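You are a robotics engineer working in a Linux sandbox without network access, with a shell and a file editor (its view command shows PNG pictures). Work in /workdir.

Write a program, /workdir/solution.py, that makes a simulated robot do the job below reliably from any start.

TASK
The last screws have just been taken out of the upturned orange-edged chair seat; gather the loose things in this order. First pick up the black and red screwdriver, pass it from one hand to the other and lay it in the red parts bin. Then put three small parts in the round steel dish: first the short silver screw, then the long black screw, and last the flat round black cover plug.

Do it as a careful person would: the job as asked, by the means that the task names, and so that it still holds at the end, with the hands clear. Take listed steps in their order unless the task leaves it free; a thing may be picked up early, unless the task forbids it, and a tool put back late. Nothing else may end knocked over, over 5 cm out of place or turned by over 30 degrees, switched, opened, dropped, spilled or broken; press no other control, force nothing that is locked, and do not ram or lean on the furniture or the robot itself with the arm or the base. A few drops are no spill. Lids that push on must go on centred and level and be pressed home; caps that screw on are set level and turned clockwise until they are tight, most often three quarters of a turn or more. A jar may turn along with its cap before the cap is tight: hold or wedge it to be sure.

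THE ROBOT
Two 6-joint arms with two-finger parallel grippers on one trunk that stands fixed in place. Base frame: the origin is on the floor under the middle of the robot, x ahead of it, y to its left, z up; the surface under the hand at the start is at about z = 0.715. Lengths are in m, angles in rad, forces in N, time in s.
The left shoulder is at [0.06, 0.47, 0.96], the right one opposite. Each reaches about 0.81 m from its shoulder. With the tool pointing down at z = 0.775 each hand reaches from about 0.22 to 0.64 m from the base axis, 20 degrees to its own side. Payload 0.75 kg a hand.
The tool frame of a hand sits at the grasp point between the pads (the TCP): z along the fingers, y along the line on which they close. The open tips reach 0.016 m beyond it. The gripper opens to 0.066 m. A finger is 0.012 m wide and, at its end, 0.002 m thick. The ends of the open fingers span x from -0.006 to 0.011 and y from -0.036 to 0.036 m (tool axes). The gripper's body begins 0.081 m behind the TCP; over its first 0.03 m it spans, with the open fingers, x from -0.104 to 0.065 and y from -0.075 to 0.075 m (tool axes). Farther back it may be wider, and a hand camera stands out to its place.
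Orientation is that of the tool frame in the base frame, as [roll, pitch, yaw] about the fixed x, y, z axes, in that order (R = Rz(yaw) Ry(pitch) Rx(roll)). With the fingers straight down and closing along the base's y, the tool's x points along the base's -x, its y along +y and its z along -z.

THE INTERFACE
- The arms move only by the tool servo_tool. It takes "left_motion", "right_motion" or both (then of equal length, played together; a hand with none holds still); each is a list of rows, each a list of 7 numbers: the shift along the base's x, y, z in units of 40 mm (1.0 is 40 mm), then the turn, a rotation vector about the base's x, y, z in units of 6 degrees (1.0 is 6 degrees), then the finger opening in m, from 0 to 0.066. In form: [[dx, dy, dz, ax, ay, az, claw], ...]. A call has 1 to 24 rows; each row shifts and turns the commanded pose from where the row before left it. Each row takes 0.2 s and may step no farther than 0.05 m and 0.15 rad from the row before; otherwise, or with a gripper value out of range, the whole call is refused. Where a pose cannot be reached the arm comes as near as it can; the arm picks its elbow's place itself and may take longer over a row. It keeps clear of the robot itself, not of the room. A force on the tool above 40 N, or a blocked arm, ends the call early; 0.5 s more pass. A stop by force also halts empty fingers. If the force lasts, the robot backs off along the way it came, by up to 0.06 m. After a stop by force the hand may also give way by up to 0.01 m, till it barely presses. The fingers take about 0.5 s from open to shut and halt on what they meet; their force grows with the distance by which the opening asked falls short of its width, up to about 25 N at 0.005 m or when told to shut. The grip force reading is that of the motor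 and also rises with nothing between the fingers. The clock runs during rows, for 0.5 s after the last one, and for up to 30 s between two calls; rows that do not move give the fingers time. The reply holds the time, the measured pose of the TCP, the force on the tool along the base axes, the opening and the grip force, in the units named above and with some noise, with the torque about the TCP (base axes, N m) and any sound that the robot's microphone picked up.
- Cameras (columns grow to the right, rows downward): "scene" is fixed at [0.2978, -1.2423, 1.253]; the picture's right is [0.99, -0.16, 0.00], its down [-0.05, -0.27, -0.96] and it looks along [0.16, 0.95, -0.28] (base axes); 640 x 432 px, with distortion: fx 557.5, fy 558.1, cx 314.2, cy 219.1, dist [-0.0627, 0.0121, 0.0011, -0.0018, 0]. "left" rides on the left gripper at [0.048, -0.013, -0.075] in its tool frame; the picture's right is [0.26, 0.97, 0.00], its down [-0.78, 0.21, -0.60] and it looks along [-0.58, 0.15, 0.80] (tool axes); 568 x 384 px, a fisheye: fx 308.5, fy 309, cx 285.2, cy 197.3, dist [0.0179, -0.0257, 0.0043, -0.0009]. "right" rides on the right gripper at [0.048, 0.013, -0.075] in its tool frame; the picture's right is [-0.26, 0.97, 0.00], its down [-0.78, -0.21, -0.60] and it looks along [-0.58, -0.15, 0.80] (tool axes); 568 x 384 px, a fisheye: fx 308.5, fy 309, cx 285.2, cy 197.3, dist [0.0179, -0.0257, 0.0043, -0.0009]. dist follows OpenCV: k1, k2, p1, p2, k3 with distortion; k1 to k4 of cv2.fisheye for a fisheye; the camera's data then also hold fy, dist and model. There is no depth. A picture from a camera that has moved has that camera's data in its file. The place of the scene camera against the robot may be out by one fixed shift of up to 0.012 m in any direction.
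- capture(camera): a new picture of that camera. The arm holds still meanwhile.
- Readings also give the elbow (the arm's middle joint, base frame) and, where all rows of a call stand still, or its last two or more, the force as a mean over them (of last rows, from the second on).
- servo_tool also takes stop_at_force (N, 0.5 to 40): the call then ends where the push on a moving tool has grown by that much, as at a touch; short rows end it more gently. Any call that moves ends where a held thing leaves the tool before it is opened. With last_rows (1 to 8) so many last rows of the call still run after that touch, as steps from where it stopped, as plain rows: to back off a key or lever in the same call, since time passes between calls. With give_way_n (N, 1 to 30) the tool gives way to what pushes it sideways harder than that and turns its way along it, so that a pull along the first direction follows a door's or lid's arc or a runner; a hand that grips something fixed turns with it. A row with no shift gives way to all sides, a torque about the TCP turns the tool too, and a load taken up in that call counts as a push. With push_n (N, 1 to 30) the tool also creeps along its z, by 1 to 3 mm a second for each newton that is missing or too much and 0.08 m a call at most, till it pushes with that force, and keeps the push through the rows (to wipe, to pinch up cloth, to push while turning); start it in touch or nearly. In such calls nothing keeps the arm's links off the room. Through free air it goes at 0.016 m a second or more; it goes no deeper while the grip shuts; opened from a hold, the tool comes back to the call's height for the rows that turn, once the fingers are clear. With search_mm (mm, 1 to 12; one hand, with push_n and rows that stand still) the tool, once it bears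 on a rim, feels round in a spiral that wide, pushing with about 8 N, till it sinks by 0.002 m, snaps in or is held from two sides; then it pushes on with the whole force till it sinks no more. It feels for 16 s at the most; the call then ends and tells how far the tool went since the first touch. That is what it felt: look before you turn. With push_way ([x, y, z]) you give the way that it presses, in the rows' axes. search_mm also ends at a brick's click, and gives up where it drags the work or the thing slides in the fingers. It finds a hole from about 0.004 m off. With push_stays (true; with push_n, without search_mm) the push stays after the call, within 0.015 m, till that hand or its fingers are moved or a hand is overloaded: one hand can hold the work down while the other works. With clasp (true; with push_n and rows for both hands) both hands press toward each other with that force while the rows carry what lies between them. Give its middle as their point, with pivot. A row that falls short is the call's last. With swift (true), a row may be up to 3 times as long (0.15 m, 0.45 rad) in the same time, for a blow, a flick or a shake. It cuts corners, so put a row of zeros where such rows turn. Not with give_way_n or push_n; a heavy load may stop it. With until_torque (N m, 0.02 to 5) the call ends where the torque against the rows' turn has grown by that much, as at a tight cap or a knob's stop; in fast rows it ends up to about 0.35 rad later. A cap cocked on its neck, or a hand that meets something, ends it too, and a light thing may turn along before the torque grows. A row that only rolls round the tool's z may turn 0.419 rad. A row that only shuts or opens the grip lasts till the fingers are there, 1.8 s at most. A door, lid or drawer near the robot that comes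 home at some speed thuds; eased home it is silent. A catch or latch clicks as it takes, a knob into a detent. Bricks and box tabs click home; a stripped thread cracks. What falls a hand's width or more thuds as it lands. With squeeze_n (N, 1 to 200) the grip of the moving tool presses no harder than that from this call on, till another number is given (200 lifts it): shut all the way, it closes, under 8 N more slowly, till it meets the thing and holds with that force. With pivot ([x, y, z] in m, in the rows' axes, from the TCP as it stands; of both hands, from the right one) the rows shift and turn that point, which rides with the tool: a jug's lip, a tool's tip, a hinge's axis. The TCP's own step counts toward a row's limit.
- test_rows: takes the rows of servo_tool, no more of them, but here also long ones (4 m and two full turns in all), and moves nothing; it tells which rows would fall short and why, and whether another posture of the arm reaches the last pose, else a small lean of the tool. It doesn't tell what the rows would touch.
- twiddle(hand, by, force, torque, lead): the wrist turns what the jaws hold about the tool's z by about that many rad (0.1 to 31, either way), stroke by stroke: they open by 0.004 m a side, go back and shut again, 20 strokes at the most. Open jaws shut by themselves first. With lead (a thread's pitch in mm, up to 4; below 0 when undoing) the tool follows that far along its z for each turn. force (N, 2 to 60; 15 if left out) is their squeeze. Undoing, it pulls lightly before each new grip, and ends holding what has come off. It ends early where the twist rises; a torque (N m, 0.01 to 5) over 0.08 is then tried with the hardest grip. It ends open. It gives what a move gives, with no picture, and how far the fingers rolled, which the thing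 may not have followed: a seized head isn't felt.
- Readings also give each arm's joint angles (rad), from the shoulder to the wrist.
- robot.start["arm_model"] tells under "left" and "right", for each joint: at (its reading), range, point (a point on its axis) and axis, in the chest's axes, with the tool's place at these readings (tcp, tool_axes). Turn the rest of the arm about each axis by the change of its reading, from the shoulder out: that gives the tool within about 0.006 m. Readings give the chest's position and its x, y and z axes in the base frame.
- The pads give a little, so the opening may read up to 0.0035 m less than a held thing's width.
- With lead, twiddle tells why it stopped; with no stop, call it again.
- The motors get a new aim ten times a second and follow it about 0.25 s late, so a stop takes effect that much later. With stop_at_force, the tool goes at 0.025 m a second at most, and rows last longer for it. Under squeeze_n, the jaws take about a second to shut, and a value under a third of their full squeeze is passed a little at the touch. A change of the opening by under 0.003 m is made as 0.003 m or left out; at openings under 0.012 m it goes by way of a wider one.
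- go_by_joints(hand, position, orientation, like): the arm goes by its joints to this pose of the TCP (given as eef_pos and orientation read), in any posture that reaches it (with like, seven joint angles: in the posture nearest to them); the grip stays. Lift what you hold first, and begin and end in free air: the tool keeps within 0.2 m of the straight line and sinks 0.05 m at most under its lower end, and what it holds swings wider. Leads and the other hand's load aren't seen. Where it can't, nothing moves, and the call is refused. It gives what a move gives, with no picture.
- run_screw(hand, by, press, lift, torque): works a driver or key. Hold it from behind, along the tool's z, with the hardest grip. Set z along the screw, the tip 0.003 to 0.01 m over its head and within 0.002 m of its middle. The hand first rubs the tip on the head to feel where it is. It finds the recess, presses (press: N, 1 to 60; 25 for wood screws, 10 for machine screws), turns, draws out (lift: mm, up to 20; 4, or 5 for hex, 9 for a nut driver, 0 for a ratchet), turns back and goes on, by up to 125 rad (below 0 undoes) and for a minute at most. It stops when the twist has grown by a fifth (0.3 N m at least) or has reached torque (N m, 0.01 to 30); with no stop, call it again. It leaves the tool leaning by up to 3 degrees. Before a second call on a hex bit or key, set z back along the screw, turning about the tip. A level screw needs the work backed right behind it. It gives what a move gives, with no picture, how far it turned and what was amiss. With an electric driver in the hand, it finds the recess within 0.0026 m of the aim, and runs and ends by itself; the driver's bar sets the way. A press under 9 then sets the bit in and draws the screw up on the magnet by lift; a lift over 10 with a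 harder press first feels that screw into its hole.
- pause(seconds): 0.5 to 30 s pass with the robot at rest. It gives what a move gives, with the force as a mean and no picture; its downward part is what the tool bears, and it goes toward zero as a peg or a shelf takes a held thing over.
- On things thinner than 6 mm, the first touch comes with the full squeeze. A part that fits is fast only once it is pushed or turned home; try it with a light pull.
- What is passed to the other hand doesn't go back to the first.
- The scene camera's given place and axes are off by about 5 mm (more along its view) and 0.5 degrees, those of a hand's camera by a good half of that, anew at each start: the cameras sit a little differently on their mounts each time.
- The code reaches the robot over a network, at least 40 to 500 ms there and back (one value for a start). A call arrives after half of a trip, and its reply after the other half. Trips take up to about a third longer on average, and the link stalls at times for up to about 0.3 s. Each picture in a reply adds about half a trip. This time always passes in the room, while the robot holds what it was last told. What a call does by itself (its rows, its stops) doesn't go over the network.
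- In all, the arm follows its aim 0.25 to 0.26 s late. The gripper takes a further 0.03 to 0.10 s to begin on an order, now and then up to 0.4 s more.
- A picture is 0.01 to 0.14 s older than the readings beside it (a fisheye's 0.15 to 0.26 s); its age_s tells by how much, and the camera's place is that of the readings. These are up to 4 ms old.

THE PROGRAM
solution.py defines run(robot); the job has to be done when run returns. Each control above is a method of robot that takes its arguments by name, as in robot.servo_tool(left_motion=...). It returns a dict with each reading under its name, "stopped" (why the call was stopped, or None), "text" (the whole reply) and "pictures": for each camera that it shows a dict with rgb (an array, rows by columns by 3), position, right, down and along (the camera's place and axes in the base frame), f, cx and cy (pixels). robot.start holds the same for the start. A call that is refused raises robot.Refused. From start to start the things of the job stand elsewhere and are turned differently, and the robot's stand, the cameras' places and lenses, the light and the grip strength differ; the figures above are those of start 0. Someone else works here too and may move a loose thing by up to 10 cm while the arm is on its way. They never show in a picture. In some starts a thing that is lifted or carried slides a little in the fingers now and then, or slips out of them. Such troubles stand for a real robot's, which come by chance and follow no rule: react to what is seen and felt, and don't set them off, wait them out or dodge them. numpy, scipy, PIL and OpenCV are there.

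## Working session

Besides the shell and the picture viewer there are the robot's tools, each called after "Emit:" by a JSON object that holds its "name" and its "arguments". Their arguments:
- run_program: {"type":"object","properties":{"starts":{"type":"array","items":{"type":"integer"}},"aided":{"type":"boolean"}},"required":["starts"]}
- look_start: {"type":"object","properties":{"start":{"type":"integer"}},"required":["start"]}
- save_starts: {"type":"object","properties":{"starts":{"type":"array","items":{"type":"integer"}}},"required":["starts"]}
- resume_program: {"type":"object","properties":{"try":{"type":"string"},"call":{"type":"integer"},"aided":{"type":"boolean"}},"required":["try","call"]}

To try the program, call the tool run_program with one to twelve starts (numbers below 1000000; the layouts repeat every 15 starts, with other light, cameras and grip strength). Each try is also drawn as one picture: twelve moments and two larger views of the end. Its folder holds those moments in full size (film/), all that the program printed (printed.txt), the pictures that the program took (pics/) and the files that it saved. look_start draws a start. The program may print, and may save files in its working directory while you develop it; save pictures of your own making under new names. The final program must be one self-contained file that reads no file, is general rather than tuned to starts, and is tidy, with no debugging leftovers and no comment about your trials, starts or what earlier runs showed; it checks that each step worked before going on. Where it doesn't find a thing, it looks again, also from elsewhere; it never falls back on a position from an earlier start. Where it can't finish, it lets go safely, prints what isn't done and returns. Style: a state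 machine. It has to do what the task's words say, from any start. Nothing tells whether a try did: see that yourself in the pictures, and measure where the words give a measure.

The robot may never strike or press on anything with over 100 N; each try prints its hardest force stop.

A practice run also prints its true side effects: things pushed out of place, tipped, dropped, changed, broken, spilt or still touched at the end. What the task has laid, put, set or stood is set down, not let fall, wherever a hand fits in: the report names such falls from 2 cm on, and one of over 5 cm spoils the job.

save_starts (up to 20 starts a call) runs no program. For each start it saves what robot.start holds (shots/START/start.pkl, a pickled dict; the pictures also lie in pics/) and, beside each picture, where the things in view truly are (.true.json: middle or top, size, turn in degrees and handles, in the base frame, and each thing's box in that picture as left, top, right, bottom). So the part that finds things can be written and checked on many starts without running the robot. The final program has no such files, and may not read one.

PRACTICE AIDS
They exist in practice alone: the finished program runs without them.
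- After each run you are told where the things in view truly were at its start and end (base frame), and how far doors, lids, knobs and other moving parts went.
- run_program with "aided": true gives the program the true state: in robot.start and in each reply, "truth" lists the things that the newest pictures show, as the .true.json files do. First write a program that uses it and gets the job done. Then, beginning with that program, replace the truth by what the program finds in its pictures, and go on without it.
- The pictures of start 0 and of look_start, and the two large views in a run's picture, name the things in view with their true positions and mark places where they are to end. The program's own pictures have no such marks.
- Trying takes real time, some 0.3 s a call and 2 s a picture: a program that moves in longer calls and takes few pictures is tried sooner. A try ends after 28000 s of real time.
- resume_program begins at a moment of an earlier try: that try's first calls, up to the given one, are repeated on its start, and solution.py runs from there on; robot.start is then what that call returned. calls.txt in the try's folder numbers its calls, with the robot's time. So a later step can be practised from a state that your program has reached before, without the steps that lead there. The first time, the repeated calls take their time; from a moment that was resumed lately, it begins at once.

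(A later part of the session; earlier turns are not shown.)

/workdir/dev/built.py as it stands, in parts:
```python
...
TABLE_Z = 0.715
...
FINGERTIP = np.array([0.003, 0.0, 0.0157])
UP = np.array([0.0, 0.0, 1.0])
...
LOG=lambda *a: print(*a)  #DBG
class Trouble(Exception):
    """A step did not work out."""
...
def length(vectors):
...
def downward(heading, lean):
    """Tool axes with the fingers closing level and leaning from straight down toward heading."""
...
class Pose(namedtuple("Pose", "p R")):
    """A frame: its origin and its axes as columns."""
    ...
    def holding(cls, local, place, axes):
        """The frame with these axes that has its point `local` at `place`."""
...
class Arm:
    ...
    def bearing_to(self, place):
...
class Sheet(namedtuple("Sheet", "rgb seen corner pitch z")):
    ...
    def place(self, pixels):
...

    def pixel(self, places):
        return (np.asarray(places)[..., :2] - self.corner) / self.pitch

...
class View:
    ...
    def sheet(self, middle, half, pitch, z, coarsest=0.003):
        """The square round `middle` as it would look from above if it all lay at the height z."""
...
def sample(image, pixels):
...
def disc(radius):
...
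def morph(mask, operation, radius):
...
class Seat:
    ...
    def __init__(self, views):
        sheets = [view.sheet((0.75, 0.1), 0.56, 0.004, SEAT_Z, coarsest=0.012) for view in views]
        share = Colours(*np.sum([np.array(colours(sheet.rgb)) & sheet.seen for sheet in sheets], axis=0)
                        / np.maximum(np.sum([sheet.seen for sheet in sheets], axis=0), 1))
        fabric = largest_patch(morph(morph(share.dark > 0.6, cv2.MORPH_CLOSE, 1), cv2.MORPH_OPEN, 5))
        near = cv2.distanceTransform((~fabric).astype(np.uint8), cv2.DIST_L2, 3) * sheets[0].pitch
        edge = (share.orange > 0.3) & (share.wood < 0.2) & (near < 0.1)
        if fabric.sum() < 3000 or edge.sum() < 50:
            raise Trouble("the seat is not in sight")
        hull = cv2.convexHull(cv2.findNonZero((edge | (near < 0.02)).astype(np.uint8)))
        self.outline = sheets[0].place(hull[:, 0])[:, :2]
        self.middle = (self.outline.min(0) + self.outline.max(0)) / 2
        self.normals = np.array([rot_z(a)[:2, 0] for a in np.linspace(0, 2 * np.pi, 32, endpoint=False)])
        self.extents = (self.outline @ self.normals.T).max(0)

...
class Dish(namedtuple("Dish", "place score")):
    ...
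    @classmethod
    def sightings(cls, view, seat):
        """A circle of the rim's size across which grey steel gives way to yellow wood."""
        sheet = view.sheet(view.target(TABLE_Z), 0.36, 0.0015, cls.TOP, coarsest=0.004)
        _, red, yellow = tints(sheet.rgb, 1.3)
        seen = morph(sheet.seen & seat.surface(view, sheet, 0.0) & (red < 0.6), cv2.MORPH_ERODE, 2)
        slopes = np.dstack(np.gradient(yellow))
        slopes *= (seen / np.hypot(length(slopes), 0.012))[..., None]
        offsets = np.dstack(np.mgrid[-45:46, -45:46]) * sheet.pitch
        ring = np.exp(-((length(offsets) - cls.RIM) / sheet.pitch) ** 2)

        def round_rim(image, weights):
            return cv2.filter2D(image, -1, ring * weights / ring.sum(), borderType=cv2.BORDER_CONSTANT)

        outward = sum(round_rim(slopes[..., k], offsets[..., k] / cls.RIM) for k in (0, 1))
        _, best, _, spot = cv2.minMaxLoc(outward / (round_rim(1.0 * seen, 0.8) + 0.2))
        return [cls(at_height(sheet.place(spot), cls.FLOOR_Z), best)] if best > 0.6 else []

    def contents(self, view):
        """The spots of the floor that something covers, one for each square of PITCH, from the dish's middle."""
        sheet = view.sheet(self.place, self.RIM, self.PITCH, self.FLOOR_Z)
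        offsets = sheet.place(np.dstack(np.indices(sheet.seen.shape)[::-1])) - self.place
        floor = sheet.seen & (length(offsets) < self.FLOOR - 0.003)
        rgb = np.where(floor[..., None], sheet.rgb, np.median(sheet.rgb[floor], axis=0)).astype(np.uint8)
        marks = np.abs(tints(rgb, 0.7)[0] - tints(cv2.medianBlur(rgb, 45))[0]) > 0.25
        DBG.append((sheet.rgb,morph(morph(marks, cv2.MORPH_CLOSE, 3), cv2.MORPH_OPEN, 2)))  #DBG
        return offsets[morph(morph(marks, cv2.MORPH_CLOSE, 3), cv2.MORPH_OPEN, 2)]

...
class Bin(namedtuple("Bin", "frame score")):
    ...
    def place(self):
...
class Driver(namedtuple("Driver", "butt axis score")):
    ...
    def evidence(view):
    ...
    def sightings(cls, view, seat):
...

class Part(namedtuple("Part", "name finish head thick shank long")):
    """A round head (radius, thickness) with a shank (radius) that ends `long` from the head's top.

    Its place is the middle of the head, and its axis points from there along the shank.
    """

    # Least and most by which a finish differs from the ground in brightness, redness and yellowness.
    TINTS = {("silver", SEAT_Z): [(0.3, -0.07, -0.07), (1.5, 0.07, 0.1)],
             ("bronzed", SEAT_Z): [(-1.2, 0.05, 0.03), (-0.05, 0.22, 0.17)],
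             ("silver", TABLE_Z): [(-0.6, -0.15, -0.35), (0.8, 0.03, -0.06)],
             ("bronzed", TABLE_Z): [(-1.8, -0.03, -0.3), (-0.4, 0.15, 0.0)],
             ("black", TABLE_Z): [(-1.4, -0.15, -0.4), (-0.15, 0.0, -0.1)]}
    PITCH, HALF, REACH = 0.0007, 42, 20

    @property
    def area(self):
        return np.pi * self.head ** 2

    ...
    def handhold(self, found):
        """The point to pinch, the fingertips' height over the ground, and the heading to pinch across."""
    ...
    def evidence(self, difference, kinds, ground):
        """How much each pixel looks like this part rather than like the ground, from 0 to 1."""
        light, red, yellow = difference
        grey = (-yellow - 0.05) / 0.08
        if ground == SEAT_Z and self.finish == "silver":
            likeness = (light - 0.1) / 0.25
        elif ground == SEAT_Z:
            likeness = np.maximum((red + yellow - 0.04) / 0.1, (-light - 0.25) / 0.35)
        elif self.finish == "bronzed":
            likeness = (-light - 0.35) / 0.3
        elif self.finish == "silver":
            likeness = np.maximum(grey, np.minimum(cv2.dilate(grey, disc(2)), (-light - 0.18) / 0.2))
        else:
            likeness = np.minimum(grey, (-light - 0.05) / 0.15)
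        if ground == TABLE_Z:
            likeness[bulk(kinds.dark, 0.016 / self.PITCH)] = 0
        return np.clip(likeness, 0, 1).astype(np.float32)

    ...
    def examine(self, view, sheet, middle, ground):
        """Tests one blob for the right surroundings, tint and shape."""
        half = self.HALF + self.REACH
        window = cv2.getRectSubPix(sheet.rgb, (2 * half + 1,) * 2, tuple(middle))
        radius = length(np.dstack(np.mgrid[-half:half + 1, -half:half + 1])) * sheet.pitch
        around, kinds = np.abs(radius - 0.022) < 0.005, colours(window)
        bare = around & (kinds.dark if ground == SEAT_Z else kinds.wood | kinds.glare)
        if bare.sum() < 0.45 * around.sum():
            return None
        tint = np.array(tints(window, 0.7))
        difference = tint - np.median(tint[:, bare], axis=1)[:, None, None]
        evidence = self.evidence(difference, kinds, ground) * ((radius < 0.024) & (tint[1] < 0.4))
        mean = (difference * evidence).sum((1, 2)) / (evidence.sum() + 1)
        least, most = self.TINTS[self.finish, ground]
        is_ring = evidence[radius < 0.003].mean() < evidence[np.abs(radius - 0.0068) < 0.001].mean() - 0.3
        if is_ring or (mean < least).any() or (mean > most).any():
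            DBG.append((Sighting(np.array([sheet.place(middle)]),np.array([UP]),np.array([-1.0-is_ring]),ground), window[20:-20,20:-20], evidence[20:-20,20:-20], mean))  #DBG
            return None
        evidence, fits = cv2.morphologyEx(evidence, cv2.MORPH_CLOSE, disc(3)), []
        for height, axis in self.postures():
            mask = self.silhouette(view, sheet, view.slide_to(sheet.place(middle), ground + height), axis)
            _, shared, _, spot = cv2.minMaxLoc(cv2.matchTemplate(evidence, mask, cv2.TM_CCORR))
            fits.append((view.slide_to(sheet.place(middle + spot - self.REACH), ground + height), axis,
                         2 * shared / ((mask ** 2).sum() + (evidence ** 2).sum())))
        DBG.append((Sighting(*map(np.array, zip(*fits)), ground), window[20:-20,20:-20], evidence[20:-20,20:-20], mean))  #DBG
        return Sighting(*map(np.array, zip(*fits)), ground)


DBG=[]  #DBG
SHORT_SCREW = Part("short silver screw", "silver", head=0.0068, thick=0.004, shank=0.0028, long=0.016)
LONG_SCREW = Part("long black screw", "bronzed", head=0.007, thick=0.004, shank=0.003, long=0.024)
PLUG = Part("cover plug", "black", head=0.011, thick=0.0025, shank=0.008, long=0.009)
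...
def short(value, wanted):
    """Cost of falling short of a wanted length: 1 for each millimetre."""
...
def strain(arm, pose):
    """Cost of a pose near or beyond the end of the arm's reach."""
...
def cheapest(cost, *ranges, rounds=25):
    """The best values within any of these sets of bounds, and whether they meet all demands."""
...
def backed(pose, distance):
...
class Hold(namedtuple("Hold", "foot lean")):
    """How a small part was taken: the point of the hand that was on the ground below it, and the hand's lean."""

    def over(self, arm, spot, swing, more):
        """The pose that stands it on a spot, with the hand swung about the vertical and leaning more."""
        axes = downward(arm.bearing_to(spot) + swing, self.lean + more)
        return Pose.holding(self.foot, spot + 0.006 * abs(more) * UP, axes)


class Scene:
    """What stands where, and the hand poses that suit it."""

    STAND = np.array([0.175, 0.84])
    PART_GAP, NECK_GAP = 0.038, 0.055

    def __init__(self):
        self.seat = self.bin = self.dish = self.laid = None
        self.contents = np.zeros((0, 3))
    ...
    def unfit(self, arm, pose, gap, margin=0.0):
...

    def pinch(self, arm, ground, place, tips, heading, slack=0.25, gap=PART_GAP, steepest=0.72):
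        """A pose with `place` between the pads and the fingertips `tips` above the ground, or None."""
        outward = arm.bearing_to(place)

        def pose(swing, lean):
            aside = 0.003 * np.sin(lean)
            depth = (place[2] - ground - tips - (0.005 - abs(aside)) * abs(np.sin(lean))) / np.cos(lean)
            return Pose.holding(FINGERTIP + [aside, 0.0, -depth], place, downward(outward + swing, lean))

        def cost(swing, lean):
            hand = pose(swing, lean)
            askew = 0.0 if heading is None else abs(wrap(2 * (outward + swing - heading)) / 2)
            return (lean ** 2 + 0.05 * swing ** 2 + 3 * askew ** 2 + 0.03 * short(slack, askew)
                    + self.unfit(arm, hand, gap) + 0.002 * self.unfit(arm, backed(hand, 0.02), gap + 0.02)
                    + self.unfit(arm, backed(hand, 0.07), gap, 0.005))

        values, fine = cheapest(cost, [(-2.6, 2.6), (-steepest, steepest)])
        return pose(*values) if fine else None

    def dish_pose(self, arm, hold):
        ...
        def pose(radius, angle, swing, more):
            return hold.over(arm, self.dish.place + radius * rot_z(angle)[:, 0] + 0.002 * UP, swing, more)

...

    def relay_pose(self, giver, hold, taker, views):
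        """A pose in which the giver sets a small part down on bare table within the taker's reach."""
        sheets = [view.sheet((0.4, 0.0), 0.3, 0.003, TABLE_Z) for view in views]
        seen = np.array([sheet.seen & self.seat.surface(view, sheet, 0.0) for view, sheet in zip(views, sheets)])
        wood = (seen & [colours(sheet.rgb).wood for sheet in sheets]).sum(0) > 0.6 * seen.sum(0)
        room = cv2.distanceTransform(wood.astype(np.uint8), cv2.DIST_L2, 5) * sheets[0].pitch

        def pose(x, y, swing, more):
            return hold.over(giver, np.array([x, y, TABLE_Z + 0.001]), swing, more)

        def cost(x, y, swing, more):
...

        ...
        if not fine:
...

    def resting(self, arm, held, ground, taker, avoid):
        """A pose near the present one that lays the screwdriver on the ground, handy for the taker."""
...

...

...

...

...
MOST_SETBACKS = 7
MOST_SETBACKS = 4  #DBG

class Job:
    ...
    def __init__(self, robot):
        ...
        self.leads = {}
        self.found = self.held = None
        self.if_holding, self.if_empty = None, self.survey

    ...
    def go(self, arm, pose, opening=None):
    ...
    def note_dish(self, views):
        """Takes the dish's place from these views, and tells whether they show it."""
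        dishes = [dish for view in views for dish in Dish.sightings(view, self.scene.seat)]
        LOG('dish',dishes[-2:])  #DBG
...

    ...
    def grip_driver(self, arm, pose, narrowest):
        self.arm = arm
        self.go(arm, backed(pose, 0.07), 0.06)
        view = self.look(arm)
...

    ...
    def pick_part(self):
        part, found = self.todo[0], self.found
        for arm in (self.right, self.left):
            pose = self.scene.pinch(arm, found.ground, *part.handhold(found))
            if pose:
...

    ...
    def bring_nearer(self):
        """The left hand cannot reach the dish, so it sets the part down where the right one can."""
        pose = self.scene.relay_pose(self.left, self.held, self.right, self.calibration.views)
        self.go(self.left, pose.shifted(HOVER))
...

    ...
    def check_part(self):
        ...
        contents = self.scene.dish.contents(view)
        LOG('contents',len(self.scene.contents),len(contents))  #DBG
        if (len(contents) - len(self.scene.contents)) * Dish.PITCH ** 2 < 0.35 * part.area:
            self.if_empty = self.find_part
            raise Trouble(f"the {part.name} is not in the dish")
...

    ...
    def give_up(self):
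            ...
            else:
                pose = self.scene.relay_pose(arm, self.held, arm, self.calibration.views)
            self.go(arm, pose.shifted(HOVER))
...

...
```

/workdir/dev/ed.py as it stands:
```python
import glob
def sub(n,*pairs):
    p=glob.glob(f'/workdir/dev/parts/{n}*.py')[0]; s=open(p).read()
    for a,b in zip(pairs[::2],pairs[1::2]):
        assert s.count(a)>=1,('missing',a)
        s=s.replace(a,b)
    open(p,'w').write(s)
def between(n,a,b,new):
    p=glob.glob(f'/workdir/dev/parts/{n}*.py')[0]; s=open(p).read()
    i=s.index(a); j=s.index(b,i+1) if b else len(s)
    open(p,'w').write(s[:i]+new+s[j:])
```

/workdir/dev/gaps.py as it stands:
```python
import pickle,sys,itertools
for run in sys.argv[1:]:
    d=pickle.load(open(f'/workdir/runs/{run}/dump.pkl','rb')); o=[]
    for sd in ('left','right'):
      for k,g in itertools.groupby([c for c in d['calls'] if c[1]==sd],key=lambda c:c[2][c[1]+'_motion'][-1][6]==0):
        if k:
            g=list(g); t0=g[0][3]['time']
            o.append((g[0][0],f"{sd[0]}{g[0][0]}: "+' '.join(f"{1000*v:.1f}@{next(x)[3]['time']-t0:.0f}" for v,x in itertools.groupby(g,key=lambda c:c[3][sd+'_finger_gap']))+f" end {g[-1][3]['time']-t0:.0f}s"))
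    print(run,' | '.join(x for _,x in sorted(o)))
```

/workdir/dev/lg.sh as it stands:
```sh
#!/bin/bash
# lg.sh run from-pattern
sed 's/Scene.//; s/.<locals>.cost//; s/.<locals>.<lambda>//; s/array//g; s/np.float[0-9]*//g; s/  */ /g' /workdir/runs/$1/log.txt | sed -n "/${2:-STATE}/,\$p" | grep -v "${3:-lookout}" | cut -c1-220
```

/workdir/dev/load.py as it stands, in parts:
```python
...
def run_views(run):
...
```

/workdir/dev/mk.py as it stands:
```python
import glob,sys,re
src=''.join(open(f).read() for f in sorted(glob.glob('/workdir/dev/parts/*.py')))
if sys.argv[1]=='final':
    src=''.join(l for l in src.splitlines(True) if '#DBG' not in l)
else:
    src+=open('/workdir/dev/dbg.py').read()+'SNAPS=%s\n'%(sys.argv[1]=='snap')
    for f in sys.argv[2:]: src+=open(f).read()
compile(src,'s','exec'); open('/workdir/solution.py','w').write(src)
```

View /workdir/dev/m.png

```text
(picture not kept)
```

```bash
cd /workdir/dev && for r in 1 2 3; do echo == $r; ./lg.sh 017_start$r "STATE find_part" "lookout\|approach\|STATE\|sight\|shift" | cut -c1-110; done; python gaps.py 017_start{0,1,2,3}
```

```text
== 1
[67 223] joined [0.4461 0.1871 0.809 ] [-0. -0. -1.] 0.9159789580097796
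[67 223] cheapest pinch 78.8 [0. 0.72] 728
[67 223] cheapest pinch 0.0 [-0.03 0.007] 196
[75 239] gap left 0.0124
[76 240] cheapest relay_pose 0.01 [ 0.317 -0.014 0.051 0.077] 1176
[80 250] release err [-0.144 0.3394 1.3741]
[88 270] joined [ 0.3176 -0.0157 0.729 ] [-0. -0. -1.] 0.9736399732131666
[88 270] cheapest pinch 0.0 [ 0.055 -0.005] 252
[94 282] gap right 0.0127
[95 284] cheapest dish_pose 0.0 [0.02 0.279 0.013 0.007] 392
[97 287] dish [Dish(place=([ 0.2947, -0.158 , 0.717 ]), score=0.6585350177451545)]
[100 293] release err [ 1.0535 1.5194 -0.234 ]
[104 300] dish [Dish(place=([ 0.293 , -0.1606, 0.717 ]), score=0.7115149619252839)]
[104 300] contents 0 130
[108 307] joined [0.4552 0.065 0.8019] [ 0.9806 0. -0.1961] 0.9261297140136519
[108 307] cheapest pinch 0.77 [-0.732 0.655] 308
[114 322] gap right 0.0124
[115 323] cheapest dish_pose 0.02 [0.019 2.45 0.581 0.026] 840
[118 335] dish [Dish(place=([ 0.2948, -0.16 , 0.717 ]), score=0.7143312131344848)]
[121 341] release err [0.9763 0.6144 0.0332]
[126 353] dish [Dish(place=([ 0.2917, -0.1624, 0.717 ]), score=0.6924443332021143)]
[126 353] contents 130 325
[130 360] joined [0.2442 0.0073 0.7162] [0. 0. 1.] 0.9360638483418767
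[130 360] cheapest pinch 0.01 [-0.468 -0.047] 532
[136 373] gap right 0.0149
[137 375] cheapest dish_pose 0.0 [ 0.021 -2.171 -0. -0.002] 560
[139 379] dish [Dish(place=([ 0.2922, -0.1631, 0.717 ]), score=0.6064195047220294)]
[142 385] release err [-0.4742 1.4528 -0.7659]
[146 392] dish [Dish(place=([ 0.2942, -0.1628, 0.717 ]), score=0.6964667868077957)]
[146 392] contents 325 751
[147 397] END cpu 114 [([ -6.5, 1.7, -0.2, 56.2, 12.4, -105.5, 1.1, 1.9, 1. , 1.5, 1.4, 0.2, -0.2]), ([-14.6, 
== 2
[64 209] joined [0.3974 0.1114 0.809 ] [-0. -0. -1.] 0.8921404040139417
[64 209] cheapest pinch 0.36 [-0.023 0.558] 308
[70 222] gap right 0.0121
[71 224] cheapest dish_pose 0.03 [ 0.02 -2.021 -0.683 0.059] 616
[74 231] dish [Dish(place=([ 0.3384, -0.2007, 0.717 ]), score=0.8215988918539525)]
[77 238] release err [ 0.2913 -0.0324 -0.2539]
[82 249] dish [Dish(place=([ 0.339 , -0.1995, 0.717 ]), score=0.8722166218453333)]
[82 249] contents 0 135
[86 256] joined [ 0.4069 -0.0101 0.8019] [ 0.9806 0. -0.1961] 0.9393498166048526
[86 256] cheapest pinch 0.07 [-0.901 0.176] 532
[92 270] gap right 0.0128
[93 272] cheapest dish_pose 0.0 [ 0.02 1.876 -0.07 -0.069] 1232
[95 277] dish [Dish(place=([ 0.3387, -0.2006, 0.717 ]), score=0.754334812255118)]
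[98 283] release err [-0.3748 -0.1262 0.8081]
[102 290] dish [Dish(place=([ 0.339 , -0.1996, 0.717 ]), score=0.8656914257526429)]
[102 290] contents 135 278
[106 298] joined [ 0.26 -0.0303 0.7162] [0. 0. 1.] 0.957767120269653
[106 298] cheapest pinch 0.0 [-0.077 0.004] 420
[112 311] gap right 0.0148
[113 312] cheapest dish_pose 0.0 [ 0.02 -0.71 0.028 -0.005] 616
[115 317] dish [Dish(place=([ 0.3398, -0.1994, 0.717 ]), score=0.7420510675943651)]
[118 322] release err [-0.2818 -0.1006 0.6669]
[122 330] dish [Dish(place=([ 0.3393, -0.1994, 0.717 ]), score=0.8476429420454933)]
[122 330] contents 278 728
[123 334] END cpu 109 [([ -7.5, -4.7, 3.6, 43.2, 0.6, -55.4, -0.9, 3.6, -0.1, 3.6, 1.8, -0.4, -0.1]), ([-17.1,
== 3
[78 255] joined [0.4499 0.142 0.809 ] [-0. -0. -1.] 0.9080537892351087
[78 255] cheapest pinch 14.7 [0. 0.72] 728
[78 255] cheapest pinch 0.0 [0.001 0.006] 196
[85 270] gap left 0.0121
[86 272] cheapest relay_pose 0.05 [ 0.302 0.011 0.021 -0.014] 1008
[90 282] release err [-0.4721 -1.5716 -0.1094]
[98 303] joined [0.3044 0.0092 0.729 ] [-0. -0. -1.] 0.9465394693673812
[98 303] cheapest pinch 0.0 [-0.007 0.046] 252
[105 318] gap right 0.0127
[106 320] cheapest dish_pose 0.0 [ 0.019 -1.192 0.022 0.008] 336
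[108 325] dish [Dish(place=([ 0.4226, -0.1756, 0.717 ]), score=0.7551093709186064)]
[111 332] release err [-0.9464 0.0346 0.1753]
[115 341] dish [Dish(place=([ 0.4246, -0.175 , 0.717 ]), score=0.8790681556484174)]
[115 341] contents 0 165
[119 348] joined [0.46 0.0209 0.8019] [ 0.9806 0. -0.1961] 0.9292349141112388
[119 348] cheapest pinch 0.39 [-0.762 0.523] 364
[125 364] gap right 0.0124
[126 366] cheapest dish_pose 0.02 [ 0.021 -0.042 0.659 0.002] 1456
[129 375] dish [Dish(place=([ 0.4232, -0.176 , 0.717 ]), score=0.7790677878310659)]
[132 382] release err [ 3.0484 -0.0897 2.1151]
[136 392] dish [Dish(place=([ 0.4236, -0.1762, 0.717 ]), score=0.8869683447415632)]
[136 392] contents 165 245
[140 399] joined [ 0.3384 -0.0568 0.7162] [0. 0. 1.] 0.9742889319394391
[140 399] cheapest pinch 0.0 [ 0.038 -0.015] 196
[146 414] gap right 0.0146
[147 416] cheapest dish_pose 0.0 [ 0.021 1.992 0.011 -0.005] 672
[149 420] dish [Dish(place=([ 0.423 , -0.1761, 0.717 ]), score=0.7742088857380159)]
[152 426] release err [-0.8992 -0.2461 -0.568 ]
[156 434] dish [Dish(place=([ 0.4248, -0.1749, 0.717 ]), score=0.8711734417196443)]
[156 434] contents 245 649
[157 439] END cpu 109 [([-14.4, -5. , 7.6, 53.4, -5.3, 4.3, 1.5, 1.5, -0.4, 1.3, 0.2, -0. , 0.2]), ([ 4.3, 0.5
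017_start0 l34: 29.4@0 end 42s | r45: 23.3@0 end 56s | l76: 12.4@0 end 13s
017_start1 l33: 31.0@0 30.7@38 end 40s | r44: 22.3@0 end 54s | l75: 12.4@0 end 11s | r94: 12.7@0 end 11s | r114: 12.4@0 end 20s | r136: 14.9@0 end 12s
017_start2 l33: 29.9@0 29.7@2 29.0@38 28.4@41 end 43s | r44: 23.8@0 end 48s | r70: 12.1@0 end 16s | r92: 12.8@0 end 13s | r112: 14.8@0 end 12s
017_start3 l34: 24.2@0 end 6s | l47: 31.0@0 end 39s | r56: 24.2@0 end 50s | l85: 12.1@0 end 12s | r105: 12.7@0 end 14s | r125: 12.4@0 end 18s | r146: 14.6@0 end 13s
```

View /workdir/runs/017_start3/film.png

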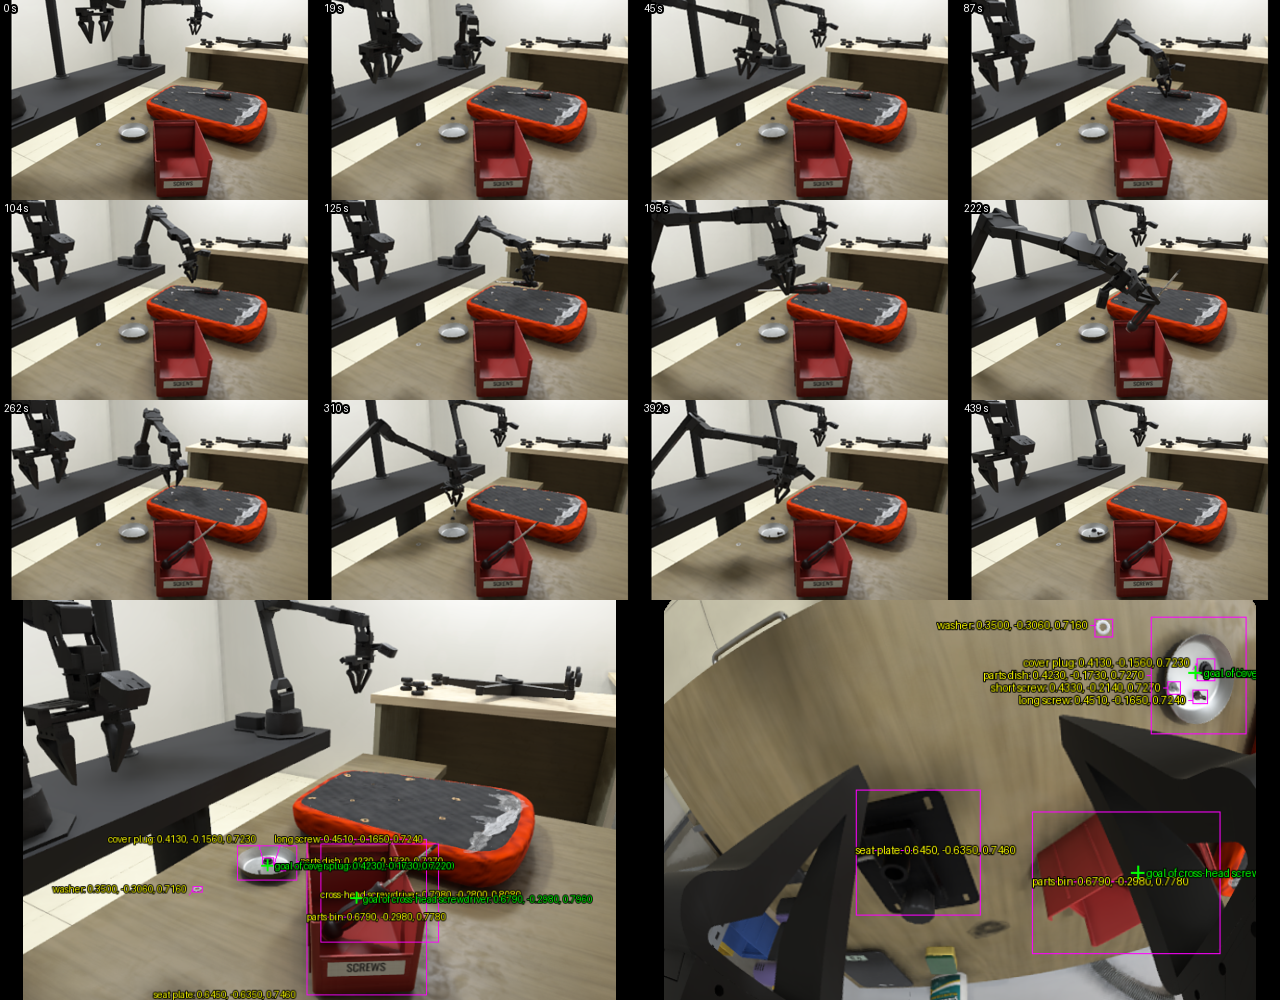

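```bash
cd /workdir/dev && export OMP_NUM_THREADS=1 && cat > e8.py <<'E'
from ed import *
sub('40','''        mean = (difference * evidence)''','''        evidence[neighbours(evidence > 0.5, radius < self.head)] *= 0.25
        mean = (difference * evidence)''',
'class Part(','''def neighbours(mask, middle):
    """The patches of a mask other than the one that fills most of its middle."""
    _, labels = cv2.connectedComponents(morph(mask, cv2.MORPH_CLOSE, 2).astype(np.uint8))
    own = 1 + np.bincount(labels[middle], minlength=2)[1:].argmax()
    return morph((labels > 0) & (labels != own), cv2.MORPH_DILATE, 1)


class Part(''',
'''    def sightings(cls, view, seat):
        """A circle of the rim's size across which grey steel gives way to yellow wood."""
''','''    def sightings(cls, view, seat, known=None):
        """A circle of the rim's size where grey steel gives way to yellow wood; less will do at the known place."""
''','''        _, best, _, spot = cv2.minMaxLoc(outward / (round_rim(1.0 * seen, 0.8) + 0.2))
''','''        scores = outward / (round_rim(1.0 * seen, 0.8) + 0.2)
        if known:
            scores += 0.12 * (length((sheet.places() - known.place)[..., :2]) < 0.01)
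        _, best, _, spot = cv2.minMaxLoc(scores)
''','sheet.place(np.dstack(np.indices(sheet.seen.shape)[::-1])) - self.place','sheet.places() - self.place')
sub('20','''    def pixel(self''','''    def places(self):
        return self.place(np.dstack(np.indices(self.seen.shape)[::-1]))

    def pixel(self''')
between('50','    def over(self','class Scene','''    def over(self, arm, spot, swing, lean):
        """The pose that stands it on a spot, with the hand swung off the line from the shoulder and leaning."""
        lift = 0.006 * abs(lean - self.lean)
        return Pose.holding(self.foot, spot + lift * UP, downward(arm.bearing_to(spot) + swing, lean))


''')
sub('50','+ 0.002 * UP, swing, more)','+ 0.0015 * UP, swing, hold.lean + more)')
between('50','    def relay_pose(','        sheets =','''    def relay(self, giver, taker, views):
        """A bare spot of the table that both hands reach, with the giver's swing and lean there."""
''')
between('50','        def pose(x, y, swing, more):','    def resting(','''        bare = Hold(FINGERTIP + 0.002 * UP, 0.0)

        def cost(x, y, swing, lean):
            spot = np.array([x, y, TABLE_Z])
            free = min(sample(room, sheets[0].pixel([spot]))[0], length(spot - self.dish.place) - Dish.RIM)
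            return (0.03 * short(free, 0.065) + 0.05 * swing ** 2 + lean ** 2
                    + self.unfit(giver, bare.over(giver, spot, swing, lean), 0.034)
                    + strain(taker, bare.over(taker, spot, 0.0, 0.0)))

        (x, y, swing, lean), fine = cheapest(cost, [(0.24, 0.55), (-0.2, 0.1), (-1.0, 1.0), (0.0, 0.6)], rounds=40)
        if not fine:
            raise Trouble("there is no bare spot that both hands reach")
        return np.array([x, y, TABLE_Z]), swing, lean

''')
sub('50',"* sheets[0].pitch\n\n        bare","* sheets[0].pitch\n        bare",
'heading, slack=0.25, gap=PART_GAP, steepest=0.72):','heading, slack=0.25, gap=PART_GAP, steepest=0.72, best_lean=0.0):',
'return (lean ** 2 + 0.05 * swing ** 2 + 3 * askew','return ((lean - best_lean) ** 2 + 0.05 * swing ** 2 + 3 * askew')
between('60','        for arm in (self.right, self.left):\n            pose = self.scene.pinch','        self.arm = arm\n        self.go(arm, backed(pose, 0.07), Scene','''        arm, pose = self.right, self.scene.pinch(self.right, found.ground, *part.handhold(found))
        if not pose:
            self.relay = self.scene.relay(self.left, self.right, self.calibration.views)
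            arm, pose = self.left, self.scene.pinch(self.left, found.ground, *part.handhold(found), best_lean=self.relay[2])
        if not pose:
            raise Trouble(f"the {part.name} is out of reach")
''')
sub('60','self.scene.relay_pose(self.left, self.held, self.right, self.calibration.views)','self.held.over(self.left, *self.relay)',
'self.scene.relay_pose(arm, self.held, arm, self.calibration.views)','self.held.over(arm, *self.scene.relay(arm, arm, self.calibration.views))',
'self.found = self.held = None','self.found = self.held = self.relay = None',
'Dish.sightings(view, self.scene.seat)]','Dish.sightings(view, self.scene.seat, self.scene.dish)]',
'''        LOG('contents',len(self.scene.contents),len(contents))  #DBG
        if (len(contents) - len(self.scene.contents)) * Dish.PITCH ** 2 < 0.35 * part.area:
''','''        new = cdist(contents, self.scene.contents).min(1, initial=1.0) > 0.004
        LOG('contents',len(self.scene.contents),len(contents),new.sum())  #DBG
        if new.sum() * Dish.PITCH ** 2 < 0.3 * part.area:
''')
E
python e8.py && python mk.py log && python t21.py SHORT_SCREW,017_start0,0.349,-0.051,19:60 && cat > t23.py <<'E'
from load import *
from built import *
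# all sightings over threshold, clustered
for run in sys.argv[1:]:
  run,sl=run.split('@'); arms,views,seat=run_views(run)
  for part in (SHORT_SCREW,LONG_SCREW,PLUG):
    C=[]
    for v in eval('views[%s]'%sl):
        for s in part.sightings(v,seat):
            c=next((c for c in C if length((c[0]-s.place)[:2])<0.02),None)
            if c is None: C.append((s.place,[])); c=C[-1]
            c[1].append(int(100*s.score))
    print(run,part.name[:5],' '.join(f"{c[0].round(2)}{sorted(c[1])[::-1][:4]}" for c in C if max(c[1])>74))
E
python t23.py 017_start0@:46 015_start9@:58 015_start1@:44
```

```text
SHORT_SCREW 017_start0 19:0.77@130[-1.  1.] 21:0.74@140[-1.  2.] 22:0.75@140[-1.  2.] 23:0.89@140[0. 1.] 28:0.91@130[1. 0.] 29:0.90@130[0. 0.] 30:0.71@-109[-2.  6.] 46:0.80@130[-1.  1.] 48:0.76U[-3.  6.] 49:0.82@130[ 0. -1.] 50:0.85@140[0. 1.] 55:0.88@140[1. 1.] 56:0.93@130[0. 0.] 57:0.67@-109[-2.  6.]
017_start0 short [0.44 0.15 0.81][96, 95, 94, 90] [0.72 0.24 0.8 ][83] [ 0.35 -0.05  0.72][90, 89, 88, 76] [0.26 0.2  0.72][81] [0.22 0.28 0.72][78, 72]
017_start0 long  [0.45 0.03 0.8 ][96, 95, 95, 95] [ 0.32 -0.02  0.72][80] [0.28 0.34 0.72][79] [0.75 0.42 0.72][83]
017_start0 cover [0.64 0.44 0.72][81] [ 0.32 -0.03  0.72][98, 97, 96, 95] [0.64 0.48 0.72][79]
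015_start9 short [0.45 0.   0.8 ][96, 92, 92, 91] [0.73 0.08 0.8 ][86] [0.81 0.07 0.8 ][83]
015_start9 long  [ 0.46 -0.12  0.8 ][95, 94, 94, 94] [ 0.39 -0.28  0.72][75]
015_start9 cover [ 0.28 -0.25  0.72][98, 96, 94, 88] [0.23 0.14 0.72][82] [0.23 0.24 0.72][79]
015_start1 short [0.45 0.19 0.81][95, 95, 93, 91] [ 0.32 -0.02  0.73][98, 98, 98, 97]
015_start1 long  [0.46 0.06 0.8 ][96, 95, 95, 95] [0.25 0.   0.72][76]
015_start1 cover [0.24 0.01 0.72][96, 93, 90, 89] [ 0.75 -0.47  0.72][77, 72, 71, 70]
```

View /workdir/dev/m.png

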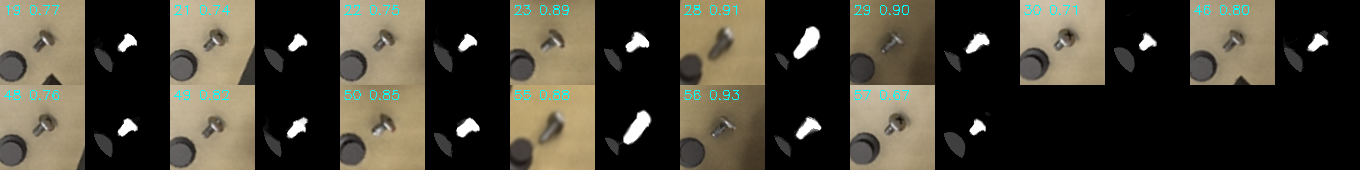

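```bash
cd /workdir/dev && export OMP_NUM_THREADS=1 && python - <<'E'
from ed import *
sub('40','cv2.dilate(grey, disc(2)), (-light - 0.18) / 0.2','cv2.dilate(grey, disc(4)), (-light - 0.15) / 0.2')
E
python t21.py SHORT_SCREW,017_start0,0.349,-0.051,19:60 SHORT_SCREW,014_start1,0.32,-0.068,18: SHORT_SCREW,015_start1,0.3177,-0.015,19:52
```

```text
SHORT_SCREW 017_start0 19:0.88@130[-1.  0.] 21:0.85@130[-1.  1.] 22:0.85@140[0. 1.] 23:0.93@140[0. 0.] 28:0.93@130[1. 0.] 29:0.90@130[ 0. -0.] 30:0.80@20[-5.  3.] 46:0.89@130[-0. -0.] 48:0.86@140[-0.  1.] 49:0.91@130[-0. -1.] 50:0.89@130[-1.  0.] 55:0.91@140[1. 1.] 56:0.93@130[1. 0.] 57:0.76@29[-5.  2.]
SHORT_SCREW 014_start1 19:0.95@-80[-3.  8.] 20:0.96@-80[-3.  9.] 24:-1.00U[-0.51 -0.02 -0.05]
SHORT_SCREW 015_start1 19:0.94D[ 1. -1.] 20:0.96D[ 1. -2.] 21:0.97D[-0.  0.] 22:0.97D[ 1. -2.] 25:0.95D[ 1. -2.] 27:0.95D[1. 1.] 28:0.97D[ 1. -2.] 43:0.95D[ 1. -1.] 44:0.97D[ 1. -2.] 45:0.98U[ 4. -0.] 46:0.94D[ 1. -2.] 49:0.96D[ 1. -2.] 50:0.98D[ 1. -2.] 51:0.95D[-0. -2.]
```

View /workdir/dev/m.png

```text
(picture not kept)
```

```bash
cd /workdir/dev && python - <<'E'
from ed import *
sub('40','(0.8, 0.03, -0.06)]','(0.8, 0.03, -0.045)]')
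sub('60','MOST_SETBACKS = 4  #DBG','MOST_SETBACKS = 3  #DBG')
E
python mk.py log
```

```text
(no output)
```

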